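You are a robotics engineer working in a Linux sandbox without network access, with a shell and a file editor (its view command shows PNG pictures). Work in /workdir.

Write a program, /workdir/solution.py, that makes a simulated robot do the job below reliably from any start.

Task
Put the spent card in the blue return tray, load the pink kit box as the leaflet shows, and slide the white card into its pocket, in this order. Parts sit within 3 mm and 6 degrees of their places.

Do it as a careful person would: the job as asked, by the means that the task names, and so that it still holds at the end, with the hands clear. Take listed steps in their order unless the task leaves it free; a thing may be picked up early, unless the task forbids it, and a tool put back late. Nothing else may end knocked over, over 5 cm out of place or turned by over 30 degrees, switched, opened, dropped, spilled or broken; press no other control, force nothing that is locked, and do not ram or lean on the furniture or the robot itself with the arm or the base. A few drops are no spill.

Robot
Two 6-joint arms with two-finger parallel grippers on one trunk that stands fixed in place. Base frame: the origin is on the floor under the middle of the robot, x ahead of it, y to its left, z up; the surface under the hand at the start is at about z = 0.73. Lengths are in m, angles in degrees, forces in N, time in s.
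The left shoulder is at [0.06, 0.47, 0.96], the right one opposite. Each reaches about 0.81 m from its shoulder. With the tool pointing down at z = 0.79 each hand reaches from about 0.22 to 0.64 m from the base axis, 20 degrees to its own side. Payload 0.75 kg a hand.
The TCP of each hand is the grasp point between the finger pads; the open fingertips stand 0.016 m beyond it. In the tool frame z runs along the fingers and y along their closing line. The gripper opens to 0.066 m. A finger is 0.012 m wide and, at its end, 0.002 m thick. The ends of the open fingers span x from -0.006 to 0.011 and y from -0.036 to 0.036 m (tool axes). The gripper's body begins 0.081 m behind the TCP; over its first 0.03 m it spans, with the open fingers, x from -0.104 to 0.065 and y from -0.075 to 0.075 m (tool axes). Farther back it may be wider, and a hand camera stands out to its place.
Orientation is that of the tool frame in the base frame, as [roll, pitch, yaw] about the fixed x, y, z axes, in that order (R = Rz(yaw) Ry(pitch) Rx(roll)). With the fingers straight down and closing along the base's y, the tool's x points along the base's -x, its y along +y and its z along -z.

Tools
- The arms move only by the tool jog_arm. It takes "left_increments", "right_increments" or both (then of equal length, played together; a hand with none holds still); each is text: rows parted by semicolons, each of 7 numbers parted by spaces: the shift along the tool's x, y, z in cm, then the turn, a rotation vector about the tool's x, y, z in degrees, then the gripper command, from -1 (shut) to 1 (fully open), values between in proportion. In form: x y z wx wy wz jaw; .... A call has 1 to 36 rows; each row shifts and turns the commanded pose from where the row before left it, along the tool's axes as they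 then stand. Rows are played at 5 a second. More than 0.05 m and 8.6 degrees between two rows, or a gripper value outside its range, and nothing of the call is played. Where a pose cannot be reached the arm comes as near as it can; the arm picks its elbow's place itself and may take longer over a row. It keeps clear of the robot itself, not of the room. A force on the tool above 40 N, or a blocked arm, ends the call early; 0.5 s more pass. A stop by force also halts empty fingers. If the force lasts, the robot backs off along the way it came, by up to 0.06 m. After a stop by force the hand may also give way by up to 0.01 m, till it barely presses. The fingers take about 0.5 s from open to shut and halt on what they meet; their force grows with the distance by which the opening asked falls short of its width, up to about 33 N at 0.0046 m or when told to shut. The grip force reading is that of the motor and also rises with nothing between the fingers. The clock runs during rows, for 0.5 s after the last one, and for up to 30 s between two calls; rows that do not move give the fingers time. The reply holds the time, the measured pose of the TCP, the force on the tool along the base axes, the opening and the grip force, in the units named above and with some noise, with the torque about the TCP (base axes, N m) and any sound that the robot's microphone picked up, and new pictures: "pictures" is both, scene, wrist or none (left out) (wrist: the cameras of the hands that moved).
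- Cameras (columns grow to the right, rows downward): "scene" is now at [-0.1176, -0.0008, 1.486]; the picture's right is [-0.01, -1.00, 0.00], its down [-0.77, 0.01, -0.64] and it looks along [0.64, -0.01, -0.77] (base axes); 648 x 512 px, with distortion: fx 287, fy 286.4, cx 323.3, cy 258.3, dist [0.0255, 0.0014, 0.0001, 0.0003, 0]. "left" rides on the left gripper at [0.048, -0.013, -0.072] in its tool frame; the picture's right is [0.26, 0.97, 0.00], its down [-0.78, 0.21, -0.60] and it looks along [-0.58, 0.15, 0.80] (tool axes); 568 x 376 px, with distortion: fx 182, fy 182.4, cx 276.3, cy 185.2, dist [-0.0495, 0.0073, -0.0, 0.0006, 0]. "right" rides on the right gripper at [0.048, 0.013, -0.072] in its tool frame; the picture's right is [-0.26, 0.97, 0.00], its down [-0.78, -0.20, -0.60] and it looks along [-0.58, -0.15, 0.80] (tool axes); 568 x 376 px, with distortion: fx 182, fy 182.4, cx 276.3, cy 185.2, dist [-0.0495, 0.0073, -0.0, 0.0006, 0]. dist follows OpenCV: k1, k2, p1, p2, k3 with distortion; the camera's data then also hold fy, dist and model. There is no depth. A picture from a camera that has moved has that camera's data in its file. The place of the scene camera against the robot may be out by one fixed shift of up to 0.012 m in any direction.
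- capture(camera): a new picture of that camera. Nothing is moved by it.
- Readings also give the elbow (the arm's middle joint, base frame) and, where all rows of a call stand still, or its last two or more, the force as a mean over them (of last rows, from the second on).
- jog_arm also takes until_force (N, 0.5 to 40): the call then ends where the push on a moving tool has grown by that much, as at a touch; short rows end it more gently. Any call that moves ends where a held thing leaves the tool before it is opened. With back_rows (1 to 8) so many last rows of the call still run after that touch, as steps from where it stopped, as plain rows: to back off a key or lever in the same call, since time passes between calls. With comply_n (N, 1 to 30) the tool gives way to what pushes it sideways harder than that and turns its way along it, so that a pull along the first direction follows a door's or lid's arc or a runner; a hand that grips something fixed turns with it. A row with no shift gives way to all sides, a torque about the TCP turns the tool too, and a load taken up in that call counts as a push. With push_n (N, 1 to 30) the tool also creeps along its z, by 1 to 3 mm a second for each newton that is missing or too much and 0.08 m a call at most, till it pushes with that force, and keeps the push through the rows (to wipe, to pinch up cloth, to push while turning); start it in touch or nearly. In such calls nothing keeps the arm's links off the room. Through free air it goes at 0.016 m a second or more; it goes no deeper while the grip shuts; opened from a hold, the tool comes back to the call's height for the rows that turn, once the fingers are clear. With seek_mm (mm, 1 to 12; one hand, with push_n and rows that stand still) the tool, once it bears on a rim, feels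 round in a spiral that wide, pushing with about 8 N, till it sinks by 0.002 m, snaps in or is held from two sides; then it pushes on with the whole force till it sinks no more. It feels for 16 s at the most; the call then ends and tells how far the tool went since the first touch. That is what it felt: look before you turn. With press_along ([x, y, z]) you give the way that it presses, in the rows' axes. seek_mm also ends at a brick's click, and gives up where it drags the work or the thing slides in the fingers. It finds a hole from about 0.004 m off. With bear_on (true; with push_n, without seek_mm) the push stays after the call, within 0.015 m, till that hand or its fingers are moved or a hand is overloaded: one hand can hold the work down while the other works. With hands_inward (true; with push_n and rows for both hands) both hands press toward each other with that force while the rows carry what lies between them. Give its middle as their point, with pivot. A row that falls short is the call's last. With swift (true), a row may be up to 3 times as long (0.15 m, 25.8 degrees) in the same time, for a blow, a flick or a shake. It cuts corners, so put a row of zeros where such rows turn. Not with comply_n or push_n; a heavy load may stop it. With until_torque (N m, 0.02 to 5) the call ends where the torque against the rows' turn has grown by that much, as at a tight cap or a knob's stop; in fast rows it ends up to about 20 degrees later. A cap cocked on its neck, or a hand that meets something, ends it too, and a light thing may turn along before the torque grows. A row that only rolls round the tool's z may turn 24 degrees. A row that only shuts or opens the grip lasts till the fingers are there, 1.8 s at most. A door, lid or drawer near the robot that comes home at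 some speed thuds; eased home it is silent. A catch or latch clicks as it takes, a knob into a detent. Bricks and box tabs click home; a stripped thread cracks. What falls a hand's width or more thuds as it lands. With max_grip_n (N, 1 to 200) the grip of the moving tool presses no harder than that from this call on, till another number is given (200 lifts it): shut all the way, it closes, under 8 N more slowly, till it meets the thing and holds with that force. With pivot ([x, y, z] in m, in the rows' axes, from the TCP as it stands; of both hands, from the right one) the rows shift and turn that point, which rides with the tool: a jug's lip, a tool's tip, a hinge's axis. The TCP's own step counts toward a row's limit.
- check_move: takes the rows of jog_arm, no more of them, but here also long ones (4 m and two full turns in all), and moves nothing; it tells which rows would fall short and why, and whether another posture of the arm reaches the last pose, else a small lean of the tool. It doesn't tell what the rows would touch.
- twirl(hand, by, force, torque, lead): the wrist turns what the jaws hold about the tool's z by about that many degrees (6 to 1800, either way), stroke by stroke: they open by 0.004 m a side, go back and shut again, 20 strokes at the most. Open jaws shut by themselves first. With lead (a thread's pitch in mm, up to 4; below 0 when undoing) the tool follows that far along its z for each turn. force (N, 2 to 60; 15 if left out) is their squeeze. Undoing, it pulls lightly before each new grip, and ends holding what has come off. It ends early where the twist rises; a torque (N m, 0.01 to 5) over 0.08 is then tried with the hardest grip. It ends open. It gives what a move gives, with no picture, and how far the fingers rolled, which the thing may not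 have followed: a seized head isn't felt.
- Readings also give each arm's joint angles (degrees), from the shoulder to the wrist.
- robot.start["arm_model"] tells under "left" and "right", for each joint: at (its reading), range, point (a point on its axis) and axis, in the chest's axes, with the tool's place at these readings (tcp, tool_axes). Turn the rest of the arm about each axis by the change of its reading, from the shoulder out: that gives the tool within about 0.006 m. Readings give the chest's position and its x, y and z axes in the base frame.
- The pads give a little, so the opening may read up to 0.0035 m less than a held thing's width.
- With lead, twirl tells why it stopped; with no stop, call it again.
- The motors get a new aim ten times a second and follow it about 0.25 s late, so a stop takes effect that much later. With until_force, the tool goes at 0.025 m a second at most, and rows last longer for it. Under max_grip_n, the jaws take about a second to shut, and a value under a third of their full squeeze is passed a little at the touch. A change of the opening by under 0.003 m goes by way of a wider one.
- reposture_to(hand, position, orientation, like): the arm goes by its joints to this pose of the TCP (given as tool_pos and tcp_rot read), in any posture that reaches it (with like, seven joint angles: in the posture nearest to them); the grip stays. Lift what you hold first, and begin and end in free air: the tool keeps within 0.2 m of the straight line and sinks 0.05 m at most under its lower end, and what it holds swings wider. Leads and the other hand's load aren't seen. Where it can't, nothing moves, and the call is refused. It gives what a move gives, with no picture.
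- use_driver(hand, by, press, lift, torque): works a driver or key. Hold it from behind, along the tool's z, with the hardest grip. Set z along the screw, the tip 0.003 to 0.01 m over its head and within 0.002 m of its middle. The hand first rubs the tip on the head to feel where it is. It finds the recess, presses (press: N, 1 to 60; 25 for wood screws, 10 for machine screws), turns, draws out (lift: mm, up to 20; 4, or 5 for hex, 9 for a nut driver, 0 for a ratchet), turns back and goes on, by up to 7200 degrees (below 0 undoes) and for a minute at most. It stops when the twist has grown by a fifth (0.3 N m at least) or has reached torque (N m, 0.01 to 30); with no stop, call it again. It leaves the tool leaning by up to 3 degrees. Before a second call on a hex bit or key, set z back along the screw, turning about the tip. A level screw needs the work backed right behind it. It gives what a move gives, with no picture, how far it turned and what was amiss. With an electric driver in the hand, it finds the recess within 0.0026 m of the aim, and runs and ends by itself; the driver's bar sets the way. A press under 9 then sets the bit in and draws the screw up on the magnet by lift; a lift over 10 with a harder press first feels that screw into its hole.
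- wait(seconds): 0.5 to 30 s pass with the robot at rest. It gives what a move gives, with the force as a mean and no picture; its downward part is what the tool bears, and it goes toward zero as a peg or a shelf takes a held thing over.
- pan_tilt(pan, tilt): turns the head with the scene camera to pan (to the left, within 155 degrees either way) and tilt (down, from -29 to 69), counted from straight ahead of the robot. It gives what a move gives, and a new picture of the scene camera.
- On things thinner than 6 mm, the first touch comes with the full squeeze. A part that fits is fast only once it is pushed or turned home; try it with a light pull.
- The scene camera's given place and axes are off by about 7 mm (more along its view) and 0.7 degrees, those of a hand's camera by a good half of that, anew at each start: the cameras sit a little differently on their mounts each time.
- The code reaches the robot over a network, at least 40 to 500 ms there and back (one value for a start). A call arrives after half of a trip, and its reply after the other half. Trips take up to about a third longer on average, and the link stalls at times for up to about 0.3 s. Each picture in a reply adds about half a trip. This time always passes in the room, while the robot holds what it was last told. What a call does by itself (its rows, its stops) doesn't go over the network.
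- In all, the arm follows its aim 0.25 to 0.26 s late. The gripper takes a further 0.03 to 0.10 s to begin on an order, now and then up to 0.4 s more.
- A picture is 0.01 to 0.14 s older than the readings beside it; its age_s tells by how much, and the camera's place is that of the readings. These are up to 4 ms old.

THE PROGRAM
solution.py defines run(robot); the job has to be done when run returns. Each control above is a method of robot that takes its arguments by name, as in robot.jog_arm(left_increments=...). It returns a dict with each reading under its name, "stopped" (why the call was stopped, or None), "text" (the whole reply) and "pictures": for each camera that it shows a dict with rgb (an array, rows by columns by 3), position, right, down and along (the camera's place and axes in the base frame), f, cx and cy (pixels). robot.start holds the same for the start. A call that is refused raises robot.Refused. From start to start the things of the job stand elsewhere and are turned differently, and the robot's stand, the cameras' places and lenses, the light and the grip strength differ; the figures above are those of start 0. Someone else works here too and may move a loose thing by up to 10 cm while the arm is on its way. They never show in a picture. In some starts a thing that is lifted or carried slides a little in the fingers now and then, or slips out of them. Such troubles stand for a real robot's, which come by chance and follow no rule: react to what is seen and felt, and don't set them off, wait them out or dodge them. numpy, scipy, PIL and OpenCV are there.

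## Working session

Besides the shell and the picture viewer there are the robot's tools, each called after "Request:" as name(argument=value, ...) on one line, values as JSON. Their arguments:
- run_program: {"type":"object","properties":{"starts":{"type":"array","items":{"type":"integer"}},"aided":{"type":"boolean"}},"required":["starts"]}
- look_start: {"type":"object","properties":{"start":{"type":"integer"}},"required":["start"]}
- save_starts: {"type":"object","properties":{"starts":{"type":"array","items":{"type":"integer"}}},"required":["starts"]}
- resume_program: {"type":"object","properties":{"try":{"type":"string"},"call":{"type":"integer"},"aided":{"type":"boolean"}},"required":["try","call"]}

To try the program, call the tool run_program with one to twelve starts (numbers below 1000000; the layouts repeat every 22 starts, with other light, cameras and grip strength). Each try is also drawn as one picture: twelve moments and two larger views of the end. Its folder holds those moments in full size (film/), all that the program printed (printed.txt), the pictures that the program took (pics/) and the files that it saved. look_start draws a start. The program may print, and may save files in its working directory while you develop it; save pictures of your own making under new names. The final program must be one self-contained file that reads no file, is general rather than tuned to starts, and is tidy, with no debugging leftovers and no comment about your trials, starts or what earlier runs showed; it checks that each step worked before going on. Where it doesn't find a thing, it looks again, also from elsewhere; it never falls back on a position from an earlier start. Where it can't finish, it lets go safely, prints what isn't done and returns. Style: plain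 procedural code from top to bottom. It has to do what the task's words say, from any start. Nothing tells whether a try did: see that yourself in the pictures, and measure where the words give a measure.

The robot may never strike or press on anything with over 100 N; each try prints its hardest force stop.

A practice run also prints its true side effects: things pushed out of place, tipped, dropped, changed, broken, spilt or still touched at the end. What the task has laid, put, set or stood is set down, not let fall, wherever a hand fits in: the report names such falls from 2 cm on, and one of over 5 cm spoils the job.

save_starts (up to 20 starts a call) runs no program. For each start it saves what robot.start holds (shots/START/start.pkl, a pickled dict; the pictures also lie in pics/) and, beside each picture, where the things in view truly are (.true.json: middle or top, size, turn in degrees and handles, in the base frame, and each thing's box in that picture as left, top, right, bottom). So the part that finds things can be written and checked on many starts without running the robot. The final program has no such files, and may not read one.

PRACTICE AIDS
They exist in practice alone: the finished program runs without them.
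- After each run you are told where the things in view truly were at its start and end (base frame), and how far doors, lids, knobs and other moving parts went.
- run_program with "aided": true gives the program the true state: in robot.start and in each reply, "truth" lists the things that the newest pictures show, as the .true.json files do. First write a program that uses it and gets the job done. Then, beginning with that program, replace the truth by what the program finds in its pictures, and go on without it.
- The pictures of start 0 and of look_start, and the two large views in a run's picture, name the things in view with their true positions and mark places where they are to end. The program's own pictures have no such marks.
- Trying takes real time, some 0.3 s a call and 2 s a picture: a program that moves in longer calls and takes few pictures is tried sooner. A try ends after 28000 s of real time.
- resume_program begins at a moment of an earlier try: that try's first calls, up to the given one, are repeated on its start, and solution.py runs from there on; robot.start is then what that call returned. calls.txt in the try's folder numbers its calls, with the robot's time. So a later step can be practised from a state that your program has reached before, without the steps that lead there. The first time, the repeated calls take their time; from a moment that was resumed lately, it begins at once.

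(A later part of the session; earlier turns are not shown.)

```bash
cd /workdir; sed -n 288,363p src/20_edges.py; sed -n 1,62p src/30_motion.py; cat src/40_find.py
```

```text
def without(view, covers):
    """The view with these things blanked."""
    free = view["free"].copy()
    for thing in covers:
        blank(view, free, apply(inverse(view["pose"]) @ pose_of(thing), corners(size_of(thing)) * 1.1))
    return dict(view, free=free)


def fit_box(view, rough):
    """Fit the box to a picture; from several guesses if its place there is only roughly known."""
    view = without(view, [t for t in things if t["at"] != "rest" or t["kind"] == "spent card"])
    if not rough:
        return fit([view], box_edges, np.eye(4), spread_of(20, 4), (8, 4, 2.5, 2))
    fits = []
    for x, y in ((0, 0), (0.03, 0), (-0.03, 0), (0, 0.03), (0, -0.03)):
        fits.append(fit([view], box_edges, shift(x, y, 0), spread_of(25, 3), (34, 26, 18, 11, 7, 4, 2.5, 2)))
        if fits[-1]["share"] > 0.72:
            break
    return max(fits, key=lambda f: f["good"])


def sight_box(hand, view, rough=False):
    """Refine the arm's calibration, and the view's pose, if the box shows in the view."""
    found = fit_box(view, rough)
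    usable = found["share"] > 0.5 and found["good"] > (150 if rough else 60)
    if usable:
        arms[hand]["sights"].append(dict(q=view["q"], camera=inverse(found["pose"]) @ view["pose"], info=found["info"]))
        calibrate(hand)
        #DBG before = view["pose"]
        view["pose"] = true_chain(hand, view["q"])[0] @ mount_of(hand)
        #DBG tip = apply(inverse(mount_of(hand)), PAD); seen = apply(arms[hand]["sights"][-1]["camera"], tip); world['res'] = (found["good"], round(found["share"], 2), (apply(before, tip) - seen) * 1e3, (apply(view["pose"], tip) - seen) * 1e3)
    #DBG else: world['res'] = ('nobox', found["good"], round(found["share"], 2))
    return usable


def look(camera):
    if camera == "scene":
        return head_view()
    view = hand_view(camera)
    sight_box(camera, view)
    return view


def find_box():
    """Find the box with the head's camera, which fixes the frame that all else is given in."""
    for pan, tilt in ((0, 50), (15, 45), (-15, 55)):
        picture = note(world["robot"].pan_tilt(pan=pan, tilt=tilt))["pictures"]["scene"]
        view = as_view(picture, camera_pose(picture))
        red, green, blue = view["image"].transpose(2, 0, 1)
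        pink = np.minimum(red - green, 2 * (blue - green) + (red - green) / 4) > 0.3 * (view["image"].mean(2) + 12)
        count, labels, stats, _ = cv2.connectedComponentsWithStats(cv2.erode(pink.astype(np.uint8), np.ones((2, 2))))
        if count < 2:
            continue
        rows, columns = np.nonzero(labels == 1 + stats[1:, cv2.CC_STAT_AREA].argmax())
        table = 0.73
        outline = on_level(view, np.column_stack([columns, rows]), table + RIM)
        guess = shift(np.percentile(outline[:, 0], 99.5) - OUTER[0], np.percentile(outline[:, 1], [0.5, 99.5]).mean(), table)
        fits = [fit([view], box_edges, guess @ shift(x, 0, 0) @ turn("z", yaw), spread_of(20, (1, 1, 6)), (9, 6, 4, 2.5, 2))
                for x in (0, -0.02) for yaw in (0, 8, -8)]
        found = max(fits, key=lambda f: f["good"])
        if found["share"] > 0.5:
            world["base"] = inverse(shift(*found["pose"][:2, 3], table) @ turn("z", yaw_of(found["pose"])))
            world["head"] = inverse(found["pose"]) @ view["pose"]
            return dict(view, pose=world["head"])
    raise Trouble("the kit box is not in sight")


def head_view():
    view = as_view(note(world["robot"].capture(camera="scene"))["pictures"]["scene"], world["head"])
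    for hand in HANDS:
        blank_arm(view, hand)
    return view


# ---------------------------------------------------------------- things and clearance

# A thing's own frame is at the middle of its foot. Plates are long in x and thin in y.
SIZES = {"pin": (0.03, 0.03, 0.05), "stopper": (0.031, 0.027, 0.034), "bump stop": (0.04, 0.04, 0.046),
         "divider": (0.262, 0.003, 0.096), "spent card": (0.21, 0.001, 0.074), "white card": (0.21, 0.001, 0.074),
         "tray": (0.235, 0.11, 0.045), "stand": (0.17, 0.15, 0.03)}
# The parts are stacks of round pieces: radius, foot, top. A stopper's first piece is a hexagon.
PIECES = {"pin": [(0.015, 0, 0.007), (0.01, 0.007, 0.05)], "stopper": [(0.0135, 0, 0.012), (0.0118, 0.012, 0.034)],
          "bump stop": [(0.02, 0, 0.03), (0.004, 0.03, 0.046)]}


def size_of(thing):
    return np.array(SIZES[thing["kind"]])


def pose_of(thing):
    return tool_of(thing["hand"]) @ thing["pose"] if thing["at"] == "hand" else thing["pose"]


def middle_of(thing):
    return apply(pose_of(thing), size_of(thing) * (0, 0, 0.5))


def count_of(kind):
    return sum(thing["kind"] == kind for thing in things)


def add(kind, pose):
    things.append(dict(kind=kind, pose=pose, at="rest"))
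    return things[-1]


def lose(thing):
    """Strike a thing that is no longer where it was, and note where to begin the search for it."""
    world["lost at"] = middle_of(thing)
    things[:] = [t for t in things if t is not thing]
    for arm in arms.values():
        if arm["held"] is thing:
            arm["held"] = None


def corners(size):
    return np.array(list(itertools.product((-0.5, 0.5), (-0.5, 0.5), (0, 1)))) * size


def skin(low, high, step=0.012):
    """Points all over the faces of a block."""
    grid = np.array(list(itertools.product(*[np.linspace(a, b, int(np.ceil((b - a) / step)) + 1) for a, b in zip(low, high)])))
    return grid[(np.isclose(grid, low) | np.isclose(grid, high)).any(1)]


def block(low, high, pose=SAME):
    low, high = np.array(low, float), np.array(high, float)
    return inverse(pose @ shift(*(low + high) / 2)), (high - low) / 2


BODY_BLOCKS = [((-0.02, -0.074, -0.1), (0.02, 0.074, -0.08)), ((-0.03, -0.035, -0.1), (0.032, 0.035, -0.085)),
               ((-0.04, -0.02, -0.135), (0.015, 0.02, -0.1)), ((-0.11, -0.022, -0.137), (-0.04, 0.022, -0.096))]
BODY = np.vstack([skin(*b) for b in BODY_BLOCKS])
WRIST = skin((-0.025, -0.033, -0.035), (0.07, 0.033, 0.035), 0.02)
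FORE = np.vstack([skin((-0.11, -0.033, -0.035), (0, 0.033, 0.03), 0.025), skin((-0.3, -0.02, -0.02), (-0.11, 0.02, 0.02), 0.04)])
UPPER = skin((-0.04, -0.05, 0), (0.09, 0.05, 0.34), 1)
# ---------------------------------------------------------------- finding things

# The circles that show on each part: radius and height, a little inside the chamfered corners.
CIRCLES = {"pin": [(0.0148, 0.0003), (0.0148, 0.0067), (0.0096, 0.0496)],
           "stopper": [(0.0135, 0.0002), (0.0135, 0.0118), (0.0112, 0.0335)],
           "bump stop": [(0.0198, 0.0003), (0.0195, 0.0297), (0.0037, 0.0457)]}
FLATS = np.array([(np.cos(a * DEG), np.sin(a * DEG)) for a in (30, 90, 150)])


def within_part(kind, points):
    inside = False
    for k, (radius, low, high) in enumerate(PIECES[kind]):
        flat = points[..., :2]
        out = np.abs(flat @ FLATS.T).max(-1) if (kind, k) == ("stopper", 0) else np.linalg.norm(flat, axis=-1)
        inside = inside | ((out < radius - 0.0005) & (points[..., 2] > low + 0.0005) & (points[..., 2] < high - 0.0005))
    return inside


def part_edges(kind, eye):
    edges = [ring(radius, z, ANY, 12 if radius < 0.005 else 36, kind == "stopper" and z < 0.02) for radius, z in CIRCLES[kind]]
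    for k, (radius, low, high) in enumerate(PIECES[kind]):
        if (kind, k) == ("stopper", 0):
            radius, angles = radius / np.cos(30 * DEG), np.arange(6) * 60 * DEG
        elif np.hypot(eye[0], eye[1]) > 1.5 * radius:
            angles = np.arctan2(eye[1], eye[0]) + np.array([1, -1]) * np.arccos(radius / np.hypot(eye[0], eye[1]))
        else:
            continue
        slant = np.hypot(eye[0], eye[1]) / np.linalg.norm(eye)
        for c, s in zip(np.cos(angles), np.sin(angles)):
            edges.append(segment((radius * c, radius * s, low + 0.001), (radius * c, radius * s, high - 0.001),
                                 (c, s, 0), ANY, int((high - low) * slant / 0.0025) + 1))
    edges = np.vstack(edges)
    rays = edges[:, :3] + np.geomspace(0.0015, 0.045, 12)[:, None, None] * unit(eye - edges[:, :3])
    return edges[~within_part(kind, rays).any(0)]


def block_edges(size, eye, kind):
    """The outline of a block as seen from a point."""
    half, middle, edges = np.array(size) / 2, np.array([0, 0, size[2] / 2]), []
    for along, first, second in ((0, 1, 2), (1, 2, 0), (2, 0, 1)):
        for s, t in itertools.product((1, -1), (1, -1)):
            facing = [sign * (eye - middle)[axis] > half[axis] for sign, axis in ((s, first), (t, second))]
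            if facing[0] != facing[1] and half[along] > 0.005:
                out = np.eye(3)[first] * s + np.eye(3)[second] * t
                end = np.eye(3)[along] * (half[along] - 0.004)
                edges.append(segment(middle + out * half - end, middle + out * half + end, out, kind, int(18 + 120 * half[along])))
    return np.vstack(edges)


def hidden(points, eye, blocks):
    """Which points lie behind one of the blocks."""
    frames, halves = blocks
    start = frames[:, :3, :3] @ points.T + frames[:, :3, 3:]
    way = (frames[:, :3, :3] @ eye + frames[:, :3, 3])[:, :, None] - start + 1e-9
    a, b = (-halves[:, :, None] - start) / way, (halves[:, :, None] - start) / way
    return (np.maximum(np.minimum(a, b).max(1), 0) < np.minimum(np.maximum(a, b).min(1), 1)).any(0)


def screens(but=None):
    """The blocks that may hide a thing from a camera."""
    blocks = [block((-0.14, -0.19, 0), (0.14, 0.19, FOAM - 0.002)), block((-0.158, -0.112, 0.137), (-0.155, 0.112, 0.152))]
    blocks += [block((-0.158, y - 0.014, 0.137), (-0.155, y + 0.014, 0.178)) for y in (0.098, -0.098)] + box_walls()
    for thing in things:
        if thing is not but:
            blocks += blocks_of(thing, pose_of(thing))
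    return stacked(blocks)


def model_of(kind, pose, blocks=None):
    """The edges of that kind of thing that show from a point, when it is near the pose."""
    def model(eye, reach=None):
        if kind in NESTS:
            edges = part_edges(kind, eye)
        else:
            edges = block_edges(SIZES[kind], eye, BLUE if kind == "tray" else ANY)
        return edges if blocks is None else edges[~hidden(apply(pose, edges[:, :3]), apply(pose, eye), blocks)]
    return model


def edge_field(view, blur):
    """For each pixel, how clear an edge is there and which way it runs, as a vector of twice its angle."""
    if ("field", blur) not in view:
        image = cv2.GaussianBlur(view["image"], (0, 0), 0.7)
        light = cv2.GaussianBlur(image.mean(2), (0, 0), 2)[..., None] + 15
        across, down = (cv2.Sobel(image, -1, dx, 1 - dx, scale=1 / 8) / light for dx in (1, 0))
        xx, yy, xy = (across * across).mean(2), (down * down).mean(2), (across * down).mean(2)
        field = np.dstack([xx - yy, 2 * xy]) * (cv2.erode(view["free"], np.ones((3, 3))) / (xx + yy + 0.022 ** 2))[..., None]
        view["field", blur] = cv2.GaussianBlur(field, (0, 0), blur) if blur else field
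    return view["field", blur]


def agreement(view, pose, model, moves, blur=0):
    """For each small move of the model, the sum of how well its edges lie on the picture's; and their number."""
    edges, _, normal, _ = drawn(view, pose, model(apply(inverse(pose), view["pose"][:3, 3])))
    if not len(edges):
        return np.zeros(len(moves)), 0
    swing = np.cross(moves[:, None, 3:], np.eye(3))
    relative = inverse(view["pose"]) @ pose
    turns = ((np.eye(3) + swing + swing @ swing / 2) @ relative[:3, :3].T).astype(np.float32)
    points = edges[:, :3].astype(np.float32) @ turns + apply(relative, moves[:, None, :3]).astype(np.float32)
    field = look_up(edge_field(view, blur), project(view, points))
    doubled = np.column_stack([normal[:, 0] ** 2 - normal[:, 1] ** 2, 2 * normal[:, 0] * normal[:, 1]])
    return (field * doubled).sum((1, 2)), len(edges)


def match(views, kind, guess, spread, blocks=None, draws=900):
    """Search around the guess for the pose that suits the pictures best, and refine it."""
    model, tries = model_of(kind, guess, blocks), np.zeros((1, 6))
    for width, share, blur in ((0.8, 1, 2.0), (1.5, 0.3, 2.0), (0.3, 0.7, 1.0), (0.1, 1, 0)):
        steps = np.clip(DICE.standard_t(4, (draws, 6)), -4, 4) * (DICE.random((draws, 6)) < share) * width
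        tries = np.vstack([tries, tries[DICE.integers(len(tries), size=draws)] + steps])
        sums = [agreement(view, guess, model, tries @ spread.T, blur) for view in views]
        merit = sum(s for s, _ in sums) / max(sum(n for _, n in sums), 1) - 0.02 * np.log1p(np.square(tries) / 5).sum(1)
        tries = tries[np.argsort(-merit)[:12]]
    found = fit(views, model, guess, spread, (3, 2, 2), guess @ twist(spread @ tries[0]))
    sums = [agreement(view, found["pose"], model_of(kind, found["pose"], blocks), np.zeros((1, 6))) for view in views]
    seen = sum(n for _, n in sums)
    return dict(found, seen=seen, clear=float(sum(s[0] for s, _ in sums)) / max(seen, 25))
```

```bash
cd /workdir; cat src/50_grasps.py src/55_survey.py
```

```text
# ---------------------------------------------------------------- choosing grasps

# Where each kind is gripped: along it, how high, its width there, and what speaks against that place.
HOLDS = {"pin": [(0, 0.027, 0.02, 0), (0, 0.034, 0.02, 2), (0, 0.042, 0.02, 8)],
         "stopper": [(0, 0.0215, 0.024, 0), (0, 0.027, 0.024, 5)],
         "bump stop": [(0, 0.023, 0.04, 0), (0, 0.041, 0.008, 7)],
         "divider": [(-x, z, 0.003, 40 * x + cost) for x in (0, 0.03, 0.055, 0.075, 0.095, 0.11) for z, cost in ((0.066, 0), (0.08, 5))],
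         "spent card": [(-x, z, 0.001, 25 * x + cost) for x in (0, 0.03, 0.06, 0.08, 0.095) for z, cost in ((0.059, 0), (0.065, 5))]}
HOLDS["white card"] = HOLDS["spent card"]
TILTS = (0, 8, 16, 24, 32, 39, 46, 53, 59, 65, 72, -16, -32)
SIDE_TILTS = (46, 53, 60, 75, 90, 105, 120, 135, 150)
SYMMETRY = {"pin": 10, "bump stop": 10, "stopper": 60, "divider": 180, "spent card": 180, "white card": 180}
LIFTS = {"pin": 0.022, "stopper": 0.022, "bump stop": 0.022, "divider": 0.05, "white card": 0.05, "spent card": 0.06}
LYING = {"pin": 96.6, "stopper": 94, "bump stop": 90}
SPINS = np.array([turn("z", spin) for spin in range(360)])
# Where the hand does not fit in, a thing that has entered its place is let go this much short of the bottom.
SHORT = {"pin": (0, 0.006), "stopper": (0, 0.004), "bump stop": (0, 0.006), "divider": (0, 0.008, 0.016),
         "white card": (0, 0.012), "spent card": (0,)}
NO_GOOD, DETOUR = -100, 8


def grasps_of(kind, fallen):
    """All the ways to hold that kind, each with the thing's pose in the tool's frame. After a setback, others get a turn."""
    spare = 0.042 if fallen and kind not in NESTS else 0.018
    ways = [(shift(x, 0, z) @ pointing(0, tilt) @ shift(*-PAD), width, spare, cost + (tilt / 40) ** 2 + (tilt < 0))
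            for x, z, width, cost in HOLDS[kind] for tilt in TILTS if kind in NESTS or tilt >= 0]
    shallow = shift(*-PAD) @ shift(0, 0, -0.0035)
    if kind in NESTS:
        _, z, width, cost = HOLDS[kind][-1]
        ways += [(shift(0, 0, z) @ pointing(0, tilt) @ shallow, width, 0.018, cost + 6) for tilt in (50, 53, 55, 57, 60)]
    if fallen and kind in NESTS:
        (_, z, width, _), length = HOLDS[kind][0], SIZES[kind][2]
        ways += [(shift(0, 0, z - 0.003 * (tilt > 60)) @ pointing(0, s * tilt) @ shallow, width, 0.012, 2.5)
                 for tilt in SIDE_TILTS for s in (1, -1)]
        ways += [(shift(0, 0, length / 2) @ turn("x", s) @ pointing(0, 0) @ shallow, length, 0.012, 5) for s in (90, -90)]
    grasps, solid = [], stacked(blocks_of(dict(kind=kind), np.eye(4)))
    for hand, (tool, width, spare, cost) in itertools.product(HANDS, ways):
        if distance(apply(tool, np.vstack([BODY, apply(mount_of(hand), LENS)])), solid, 0.01) > 0.003:
            back = next(b for b in np.r_[0.035:0.2:0.005] if distance(apply(tool, FINGER * [1, 0, 1] - [0, 0, b]), solid) > 0.014)
            grasps += [dict(hand=hand, kind=kind, pose=inverse(turn("z", spin) @ tool), width=width, opening=width + spare,
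                            back=back, cost=cost + DICE.random() * world["setbacks"])
                       for spin in (range(0, 60, 10) if kind == "stopper" else (0,))]
    return sorted(grasps, key=lambda grasp: grasp["cost"])


def comfort(q):
    """How well the arm can steer in this posture, and how far it is from its joints' limits: zero at best."""
    a = q.T / DEG
    cramped = np.maximum([(42 - a[2]) / 8, (30 - a[4]) / 7, (a[4] - 100) / 8, (a[1] - 61) / 3], 0)
    return -np.square(cramped).sum(0) - (a[3] / 110) ** 4 - (a[5] / 125) ** 4 - (a[3] / 150) ** 2 - (a[5] / 150) ** 2


def drawn_back(tools, way):
    """Tool poses drawn back by so much, partly along the fingers and partly upward."""
    direction = unit((tools[..., 2, :3] - [0, 0, 1]) * [1, 0, 1])
    out = tools.copy()
    out[..., :3, 3] += way * (tools[..., :3, :3] @ direction[..., None])[..., 0]
    return out


def best_tool(grasp, place, blocks):
    """The merit of the best tool pose that has the thing at the place, and that pose. The ways up and back count too.

    A thing that is already in the hand is given some slack.
    """
    hand, slack = grasp["hand"], grasp.get("at") == "hand"
    if place["at"] == "hand":
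        others_half = block((-1, -0.5, 0), (1, 0.008, 1), shift(0, place["pose"][1, 3], 0) @ turn("z", 90 - 90 * SIDE[hand]))
        blocks = stacked(list(zip(*blocks)) + [others_half])
    tools = place["pose"] @ SPINS[::SYMMETRY[grasp["kind"]]] @ inverse(grasp["pose"])
    q, reached = postures(hand, np.array([tools, shift(0, 0, place["lift"] * (not slack)) @ tools, drawn_back(tools, grasp["back"])]))
    ease = np.where(reached.all(0) & (tools[:, 2, 2] < 0.1), np.minimum(comfort(q[0]), comfort(q[1])), NO_GOOD)
    best, least = (NO_GOOD / 2, None), -0.004 if slack else 0.0025
    for k in np.argsort(-ease):
        if ease[k] <= best[0]:
            break
        gap = 0.012
        for posture in q[:, k]:
            if gap > least:
                gap = clearance(hand, posture, grasp["opening"], blocks, None, 2.5, gap)
        merit = ease[k] - ((0.012 - gap) * 330) ** 2
        if gap > least and merit > best[0]:
            best = merit, tools[k]
    return best if best[1] is not None else (NO_GOOD, None)


def place_of(thing):
    if thing["at"] == "hand":
        return dict(pose=pose_of(thing), lift=0, at="hand", giver=thing["hand"])
    return dict(pose=thing["pose"], lift=LIFTS[thing["kind"]], at=thing["at"])


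def lying(kind, heading):
    return turn("z", heading) @ turn("y", LYING[kind]) @ turn("z", 30)


def resting(kind, attitude, point):
    """The pose of a part in this attitude with its middle over the point and its lowest edge at the point's level."""
    lowest = min(z * attitude[2, 2] - radius * np.sin(lean_of(attitude) * DEG) for radius, *ends in PIECES[kind] for z in ends)
    return shift(*(point - np.r_[attitude[:2, 2] * SIZES[kind][2] / 2, lowest])) @ attitude


def meeting_pose():
    return world["base"] @ shift(0.35, 0, 1.0) @ turn("z", 90)


def spots_for(kind, fallen):
    """Where a thing may change hands or be gripped anew: the air for plates, else free places on the table."""
    if kind not in NESTS:
        return [dict(pose=meeting_pose(), lift=0, at="hand", giver=hand) for hand in HANDS]
    taken = [middle_of(t)[:2] for t in things if t["at"] == "rest"]
    points = [(-0.228, y, 0) for y in (0, 0.06, -0.06, 0.12, -0.12, 0.18, -0.18, -0.26, 0.28)]
    points += [(-0.23, y, 0) for y in (-0.35, -0.43, -0.51)] + [(x, y, 0.003) for x in (-0.065, -0.125) for y in (-0.33, -0.4)]
    points = [np.array(p) for p in points if all(np.linalg.norm(p[:2] - other) > 0.06 for other in taken)]
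    poses = [shift(*p) for p in points]
    if fallen:
        poses += [resting(kind, lying(kind, heading), p) for p in points[:2] + points[-1:] for heading in range(0, 360, 60)]
    return [dict(pose=pose, lift=0.025, at="rest") for pose in poses]


def ends_at(goal):
    """The poses in which a thing may be let go at the goal. At the end of its reach, a hand may lean a part its way."""
    ends = [dict(goal, pose=shift(0, 0, short) @ goal["pose"], lift=goal["lift"] - short, short=short, cost=3 * k)
            for k, short in enumerate(SHORT[goal["kind"]])]
    for hand in HANDS * (goal["kind"] in NESTS):
        heading = turn("z", heading_to(hand, goal["pose"][:3, 3]))
        ends.append(dict(ends[1], pose=ends[1]["pose"] @ heading @ turn("y", -7) @ heading.T, giver=hand, cost=10))
    return ends


def plan(choice, goal, fallen):
    """The first leg of the best way to the goal for one of these things, or None.

    It gives the thing, the grasp, the tool's pose and where the leg ends. For a thing that is best carried on
    as it is held, the grasp is the thing itself and the pose is that at the leg's end.
    """
    kind, held = goal["kind"], choice[0] if choice[0]["at"] == "hand" else None
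    goals = ends_at(goal)
    # Where the hand does not fit over a plate, the closing fingers may lean it over in its slot.
    leans = (0, 13, -13) if fallen and kind not in NESTS and not held else (0,)
    places = [dict(place_of(thing), pose=pose_of(thing) @ turn("x", lean)) for lean in leans for thing in choice]
    choice, places = choice * len(leans), places + goals + spots_for(kind, fallen)
    blocks = [obstacles(None, [thing]) for thing in choice] + [obstacles(None, [held])] * len(places)
    grasps, memo = grasps_of(kind, fallen), {}
    offered = held and np.linalg.norm(pose_of(held)[:3, 3] - meeting_pose()[:3, 3]) < 0.04

    def tool_at(g, p):
        if (g, p) not in memo:
            memo[g, p] = best_tool(grasps[g], places[p], blocks[p])
        return memo[g, p]

    def leg(a, b, least):
        best = least, None, None
        if held and a == 0 and places[b].get("giver", held["hand"]) == held["hand"]:
            merit, tool = best_tool(held, places[b], blocks[b])
            if merit > least:
                best = merit, held, tool
        for g, grasp in enumerate(grasps if a or offered or not held else []):
            if -grasp["cost"] <= best[0]:
                break
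            if (places[a].get("giver") != grasp["hand"] and places[b].get("giver", grasp["hand"]) == grasp["hand"]
                    and tool_at(g, b)[0] - grasp["cost"] > best[0]):
                merit = tool_at(g, a)[0] + tool_at(g, b)[0] - grasp["cost"]
                if merit > best[0]:
                    best = merit, grasp, tool_at(g, a)[1]
        return best

    worth, waiting = np.full(len(places), NO_GOOD * 0.9), list(range(len(choice), len(places)))
    worth[len(choice):][:len(goals)], best = [DETOUR - end["cost"] for end in goals], (NO_GOOD * 0.9, None)
    while waiting:
        b = max(waiting, key=lambda p: worth[p])
        waiting.remove(b)
        for a in range(len(choice)):
            merit, grasp, tool = leg(a, b, best[0] + 0.3 - worth[b] + DETOUR)
            if grasp is not None:
                best = worth[b] - DETOUR + merit, (choice[a], grasp, tool, places[b])
        for a in (p for p in waiting if places[p]["at"] != "goal"):
            merit, grasp, _ = leg(a, b, max(worth[a], best[0] + DETOUR + 1) - worth[b] + DETOUR)
            if grasp is not None:
                worth[a] = worth[b] - DETOUR + merit
                #DBG places[a]['next'] = grasp, places[b]
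    #DBG world['merit'] = best[0]
    return best[1]


# ---------------------------------------------------------------- surveying

CLEAR = 0.4
PARTS_SIDE = (-0.32, -0.62), (0.2, 0.22)
LEVELS = [(0.002, (-0.3, -0.6), (0.2, 0.6)), (FOAM, (-0.135, -0.175), (0.135, 0.175))]
LOOKOUTS = [(-0.22, -0.42, 0.02), (-0.07, -0.42, 0.02), (0.08, -0.38, 0.02), (-0.1, -0.3, 0.02), (-0.23, -0.25, 0.02),
            (-0.24, -0.05, 0.02)]
MORE_LOOKOUTS = [(-0.07, -0.09, FOAM), (0.05, -0.08, FOAM), (-0.07, 0.09, FOAM), (0.05, 0.08, FOAM), (-0.24, 0.1, 0.02),
                 (-0.22, 0.3, 0.02), (0.05, 0.27, 0.02)]


def viewpoint(hand, target, reach, swing=0, lean=0):
    """A tool pose from which the hand's camera has the point in clear view, beside the fingers."""
    blocks, screen, best = obstacles(hand), stacked(box_walls()), (NO_GOOD, None)
    for far, aside, tilt in itertools.product((0, 0.04, 0.08, 0.13), range(-75, 76, 25), range(-30, 61, 15)):
        ray = apply(mount_of(hand), (reach + far) * unit(np.array([0, -0.42, 1])))
        pose = shift(*target) @ pointing(heading_to(hand, target) + aside, tilt) @ shift(*-ray)
        q = joints_for(hand, pose)
        if q is None:
            continue
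        merit = comfort(q) - 25 * far - ((aside - swing) / 35) ** 2 - ((tilt - lean) / 25) ** 2
        if merit > best[0] and clearance(hand, q, OPEN, blocks, load_of(hand)) > 0.025:
            merit -= 10 * hidden(np.array([target]) + [0, 0, 0.01], (pose @ mount_of(hand))[:3, 3], screen)[0]
            best = max(best, (merit, pose), key=lambda b: b[0])
    return best[1]


def look_at(hand, target, reach=0.24, swing=0, lean=0):
    """A list with a view of the point, or an empty one if the hand finds no place to look from."""
    pose = viewpoint(hand, target, reach, swing, lean)
    if pose is None:
        return []
    travel(hand, pose)
    return [look(hand)]


def look_round(points, reach, swing):
    """The head's view with the arms out of the way, and views of these points by the hand on their side."""
    for hand in HANDS:
        go_home(hand)
    views = [head_view()]
    for point in points:
        go_home(OTHER[hand_for(point)])
        views += look_at(hand_for(point), point, reach, swing)
    return views


def hand_for(point):
    return "left" if point[1] > 0 else "right"


def colour_mask(view, colour):
    red, green, blue = view["image"].transpose(2, 0, 1)
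    if colour == "blue":
        return (blue - red > 0.55 * (view["image"].mean(2) + 12)) & (blue > green) & (view["free"] > 0)
    return (np.minimum(red, green) - blue > 0.2 * (red + 15)) & (red > 0.95 * green) & (view["free"] > 0)


def share_of(views, colour, points):
    """How many of the points that show in the views have that colour, as a share."""
    hits = seen = 0
    for view in views:
        uv = pixels(view, points[~hidden(points, view["pose"][:3, 3], stacked(box_walls()))])[None]
        if uv.size:
            hits += look_up(colour_mask(view, colour).astype(np.float32), uv).sum()
            seen += look_up(view["free"], uv).sum()
    return hits / max(seen, 1)


def blue_patch(view, side):
    """The middle of what the head sees of blue on that side of the box."""
    rows, columns = np.nonzero(colour_mask(view, "blue"))
    points = on_level(view, np.column_stack([columns, rows]), 0.04) if len(rows) else np.zeros((0, 3))
    points = points[(np.abs(points[:, 0]) < 0.35) & (np.abs(points[:, 1] * side - 0.47) < 0.47 - OUTER[1])]
    return np.median(points, 0) if len(points) > 20 else None


def fit_blue(views, points, near):
    """Shift and turn the points over the table till they lie on blue in all the views."""
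    tries = np.array([[near[0], near[1], 0]])
    for metres, angle, blur in ((0.045, 2, 6), (0.015, 0.15, 3), (0.005, 0.05, 1.5), (0.002, 0.02, 1)):
        tries = np.vstack([tries, tries[DICE.integers(len(tries), size=4000)] + DICE.normal(size=(4000, 3)) * (metres, metres, angle)])
        flat = (points[:, 0] + 1j * points[:, 1]) * np.exp(1j * tries[:, 2:]) + tries[:, :1] + 1j * tries[:, 1:2]
        placed, merit = np.dstack([flat.real, flat.imag, np.broadcast_to(points[:, 2], flat.shape)]), 0
        for view in views:
            image = cv2.GaussianBlur((colour_mask(view, "blue") - 0.4 * view["free"]).astype(np.float32), (0, 0), blur)
            merit = merit + look_up(image, pixels(view, placed)).mean(1)
        tries = tries[np.argsort(-merit)[:25]]
    return shift(*tries[0, :2], 0) @ turn("z", tries[0, 2] / DEG)


def scan(views, kind, low, high, lie=shift(0, 0, 0.002)):
    """The likeliest places of a part in this region, each with how well its edges show there."""
    step, side = 0.0025, 16
    counts = np.ceil((np.array(high) - low) / (step * side)).astype(int)
    cells = (np.array(list(itertools.product(range(side), repeat=2))) - (side - 1) / 2) * step
    moves = np.hstack([cells @ lie[:2, :3], np.zeros((len(cells), 3))])
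    total, weight, screen = np.zeros(counts * side), np.full(counts * side, 0.25), screens()
    for view in views:
        score, trust = np.zeros((2, *total.shape), np.float32)
        for i, j in np.ndindex(*counts):
            pose = shift(*(low + (np.array([i, j]) + 0.5) * step * side), 0) @ lie
            ahead = apply(inverse(view["pose"]), pose[:3, 3])
            sharp = min(view["f"] / np.linalg.norm(ahead) / 700, 1)
            if ahead[2] > 0.45 * np.linalg.norm(ahead) and sharp > 0.3:
                sums, count = agreement(view, pose, model_of(kind, pose, screen), moves, 0.7 * (sharp > 0.5))
                tile = np.s_[i * side:(i + 1) * side, j * side:(j + 1) * side]
                score[tile], trust[tile] = sums.reshape(side, side) / max(count, 1), sharp * min(count / 80, 1) ** 2
        total += (0.9 * cv2.dilate(score, np.ones((3, 3))) + 0.1 * score) * trust
        weight += trust
    merit = total / weight
    peaks = np.argwhere((merit == cv2.dilate(merit, np.ones((11, 11)))) & (merit > 0.3))
    return [(merit[i, j], shift(*(low + (np.array([i, j]) + 0.5) * step), 0) @ lie) for i, j in peaks]


def resting_spread(thing, mm):
    """How far a thing at rest may be from where it is thought to be."""
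    if thing["kind"] == "tray":
        return spread_of((mm, mm, 1.5), (0.2, 0.2, mm / 3))
    if thing["kind"] not in NESTS:
        return spread_of((mm, mm, 1.5), (1.5, 0.3, 0.5 + mm / 4))
    spin = 2 + 1.5 * mm if thing["kind"] == "stopper" else 0.1
    if lean_of(thing["pose"]) < 3:
        return spread_of((mm, mm, 2), (0.1, 0.1, spin))
    return spread_of(0.7 * mm, (1 + mm, 1 + mm, spin), shift(0, 0, size_of(thing)[2] / 2))


def locate(thing, views, spread):
    """Measure where a thing is. Tells whether it was there."""
    found = match(views, thing["kind"], pose_of(thing), spread, screens(thing))
    #DBG dbg('  locate', thing["kind"], fmt(found["pose"]), 'moved', untwist(inverse(pose_of(thing)) @ found["pose"]) * [1e3, 1e3, 1e3, 57, 57, 57], found["seen"], '%.2f %.2f' % (found["share"], found["clear"]), world['res'][:2], 'w %.1f' % (arms[thing['hand']]['width'] * 1e3) if thing['at'] == 'hand' else '')
    if found["clear"] > CLEAR:
        thing["pose"] = inverse(tool_of(thing["hand"])) @ found["pose"] if thing["at"] == "hand" else found["pose"]
    return found["clear"] > CLEAR


def may_be_there(views, kind, pose):
    """Whether a part in this pose would be clear of all that is known, and has the right colour."""
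    core = apply(pose, np.vstack([ring(0.007, z, ANY, 8)[:, :3] for z in (0.008, 0.017, 0.026)]))
    taken = any(np.linalg.norm(middle_of(t) - core.mean(0)) < 0.024 for t in things if t["kind"] in NESTS)
    return (not taken and distance(core.mean(0)[None], stacked(fixtures())) > -0.002
            and (share_of(views, "yellow", core) > 0.45) == (kind == "stopper"))


def find_parts(views):
    """Add the standing parts that the views show and that are not yet known."""
    sightings = [(merit, kind, pose) for kind in NESTS if count_of(kind) < len(NESTS[kind])
                 for merit, pose in scan(views, kind, *PARTS_SIDE)]
    for merit, kind, pose in sorted(sightings, key=lambda s: -s[0]):
        if count_of(kind) == len(NESTS[kind]) or not may_be_there(views, kind, pose):
            continue
        core, spread = apply(pose, ring(0.007, 0.017, ANY, 8)[:, :3]), resting_spread(dict(kind=kind, pose=pose), 5)
        fits = [match([view], kind, pose @ turn("z", spin), spread, screens(), 400)
                for view in views if "hand" in view and look_up(view["free"], pixels(view, core)[None]).mean() > 0.7
                for spin in ((0, 20, 40) if kind == "stopper" else (0,))]
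        best = max(fits, key=lambda f: f["clear"] * min(f["seen"], 90), default=dict(clear=0))
        #DBG dbg('  part?', kind, '%.2f' % merit, fmt(pose), '%.2f' % best["clear"], fmt(best.get("pose", pose)))
        if best["clear"] > 0.45:
            add(kind, best["pose"])


def fallen_fits(views, kind, near, radius, count):
    """The best fits of a part that stands or lies anyhow within this radius of a point."""
    attitudes = [SAME, turn("x", 180)] + [lying(kind, heading) for heading in range(0, 360, 15)]
    sightings, fits = [], []
    for (level, low, high), attitude in itertools.product(LEVELS, attitudes):
        low, high = np.maximum(low, near[:2] - radius), np.minimum(high, near[:2] + radius)
        if (low < high).all():
            sightings += scan(views, kind, low, high, resting(kind, attitude, np.array([0, 0, level])))
    for merit, pose in sorted(sightings, key=lambda s: -s[0]):
        middle = apply(pose, (0, 0, SIZES[kind][2] / 2))
        tried = sum(np.linalg.norm(f["middle"] - middle) < 0.02 for f in fits)
        if len(fits) < count and tried < 4 and may_be_there(views, kind, pose):
            close = [view for view in views if "hand" in view]
            found = match(close, kind, pose, resting_spread(dict(kind=kind, pose=pose), 5), screens(), 600)
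            fits.append(dict(found, middle=middle))
            #DBG dbg('  fallen?', kind, '%.2f' % merit, fmt(pose), '%.2f' % found["clear"], found["seen"], fmt(found["pose"]))
    return sorted(fits, key=lambda f: -f["clear"])


def search_part(kind):
    """Look for a part that was moved or has fallen: first near where it was lost, then everywhere."""
    near = world.get("lost at", np.zeros(3))
    for radius, swing in ((0.16, 0), (0.8, 30), (0.8, -30)):
        points = sorted(LOOKOUTS + MORE_LOOKOUTS, key=lambda p: np.linalg.norm(p[:2] - near[:2]))
        points = [p for k, p in enumerate(points) if k < 3 or np.linalg.norm(p[:2] - near[:2]) < radius]
        world["unseen"], seen = 0.06, []
        views = look_round(sorted(points, key=hand_for), 0.24, swing)
        world["unseen"] = 0
        for found in fallen_fits(views, kind, near, radius, 16):
            middle = found["middle"]
            if found["clear"] < 0.3 or len(seen) == 3 or any(np.linalg.norm(middle - other) < 0.03 for other in seen):
                continue
            seen.append(middle)
            go_home(OTHER[hand_for(middle)])
            world["unseen"] = 0.06
            close = [view for aside in (-35, 35) for view in look_at(hand_for(middle), middle, 0.17, aside)]
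            world["unseen"] = 0
            for best in fallen_fits(close, kind, middle, 0.02, 5)[:1]:
                if best["clear"] > 0.45:
                    return add(kind, best["pose"])
    raise Trouble(f"a {kind} is nowhere to be seen")


def find_tray(views, near):
    x, y, z = np.array(SIZES["tray"]) * (0.5, 0.5, 1) - 0.003
    pose = fit_blue(views, skin((-x, -y, 0.004), (x, y, z), 0.04), near)
    found = match([v for v in views if "hand" in v], "tray", pose, resting_spread(dict(kind="tray"), 6), screens())
    #DBG dbg('  tray', fmt(pose), fmt(found["pose"]), '%.2f' % found["clear"])
    if found["clear"] > 0.4:
        add("tray", found["pose"])


def find_stand(views, near):
    """Both dividers stand side by side in the stand, and the white card beside them."""
    face = skin((-0.128, 0, 0.045), (0.128, 0, 0.101), 0.03)
    pair = fit_blue(views, np.vstack([face + [0, 0.025, 0], face - [0, 0.025, 0]]), near)
    close, spread = [v for v in views if "hand" in v], spread_of((9, 4, 1), (1, 0.3, 1.5))
    dividers = [match(close, "divider", pair @ shift(0, y, 0.008), spread, screens()) for y in (0.025, -0.025)]
    #DBG dbg('  dividers', fmt(pair), [(fmt(f["pose"]), '%.2f' % f["clear"]) for f in dividers])
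    if min(f["clear"] for f in dividers) < 0.4:
        return
    plates = [add("divider", f["pose"]) for f in dividers]
    cards = [match(close, "white card", plate["pose"] @ shift(0, y, 0), spread_of((2, 1.5, 1), (1.5, 0.2, 0.5)), screens())
             for plate, y in zip(plates, (0.05, -0.05))]
    #DBG dbg('  cards', [(fmt(f["pose"]), '%.2f' % f["clear"]) for f in cards])
    best = int(np.argmax([f["clear"] for f in cards]))
    add("white card", cards[best]["pose"])
    add("stand", plates[best]["pose"] @ shift(0, 0, -0.008))


def survey_parts():
    """Look over the table for the parts, a second time from other places if need be."""
    for swing, reach in ((0, 0.24), (40, 0.2)):
        if any(count_of(kind) < len(NESTS[kind]) for kind in NESTS):
            world["unseen"] = 0.06
            views = look_round(LOOKOUTS, reach, swing)
            world["unseen"] = 0
            find_parts(views)


def survey_blue(kind, hand, finder):
    """Find the tray or the stand: roughly by its blue from the head, then closely from the hand on its side."""
    for turned in (0, 25, -25):
        if count_of(kind):
            return
        views = look_round([], 0, 0)
        near = blue_patch(views[0], SIDE[hand])
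        if near is None:
            near = np.array([0, 0.4 * SIDE[hand], 0.04])
        world["unseen"] = 0.105
        for swing in (-30, 30):
            views += look_at(hand, near, 0.28, swing + turned)
        world["unseen"] = 0
        finder(views, near)
    if not count_of(kind):
        raise Trouble(f"the {kind} is nowhere to be seen")
```

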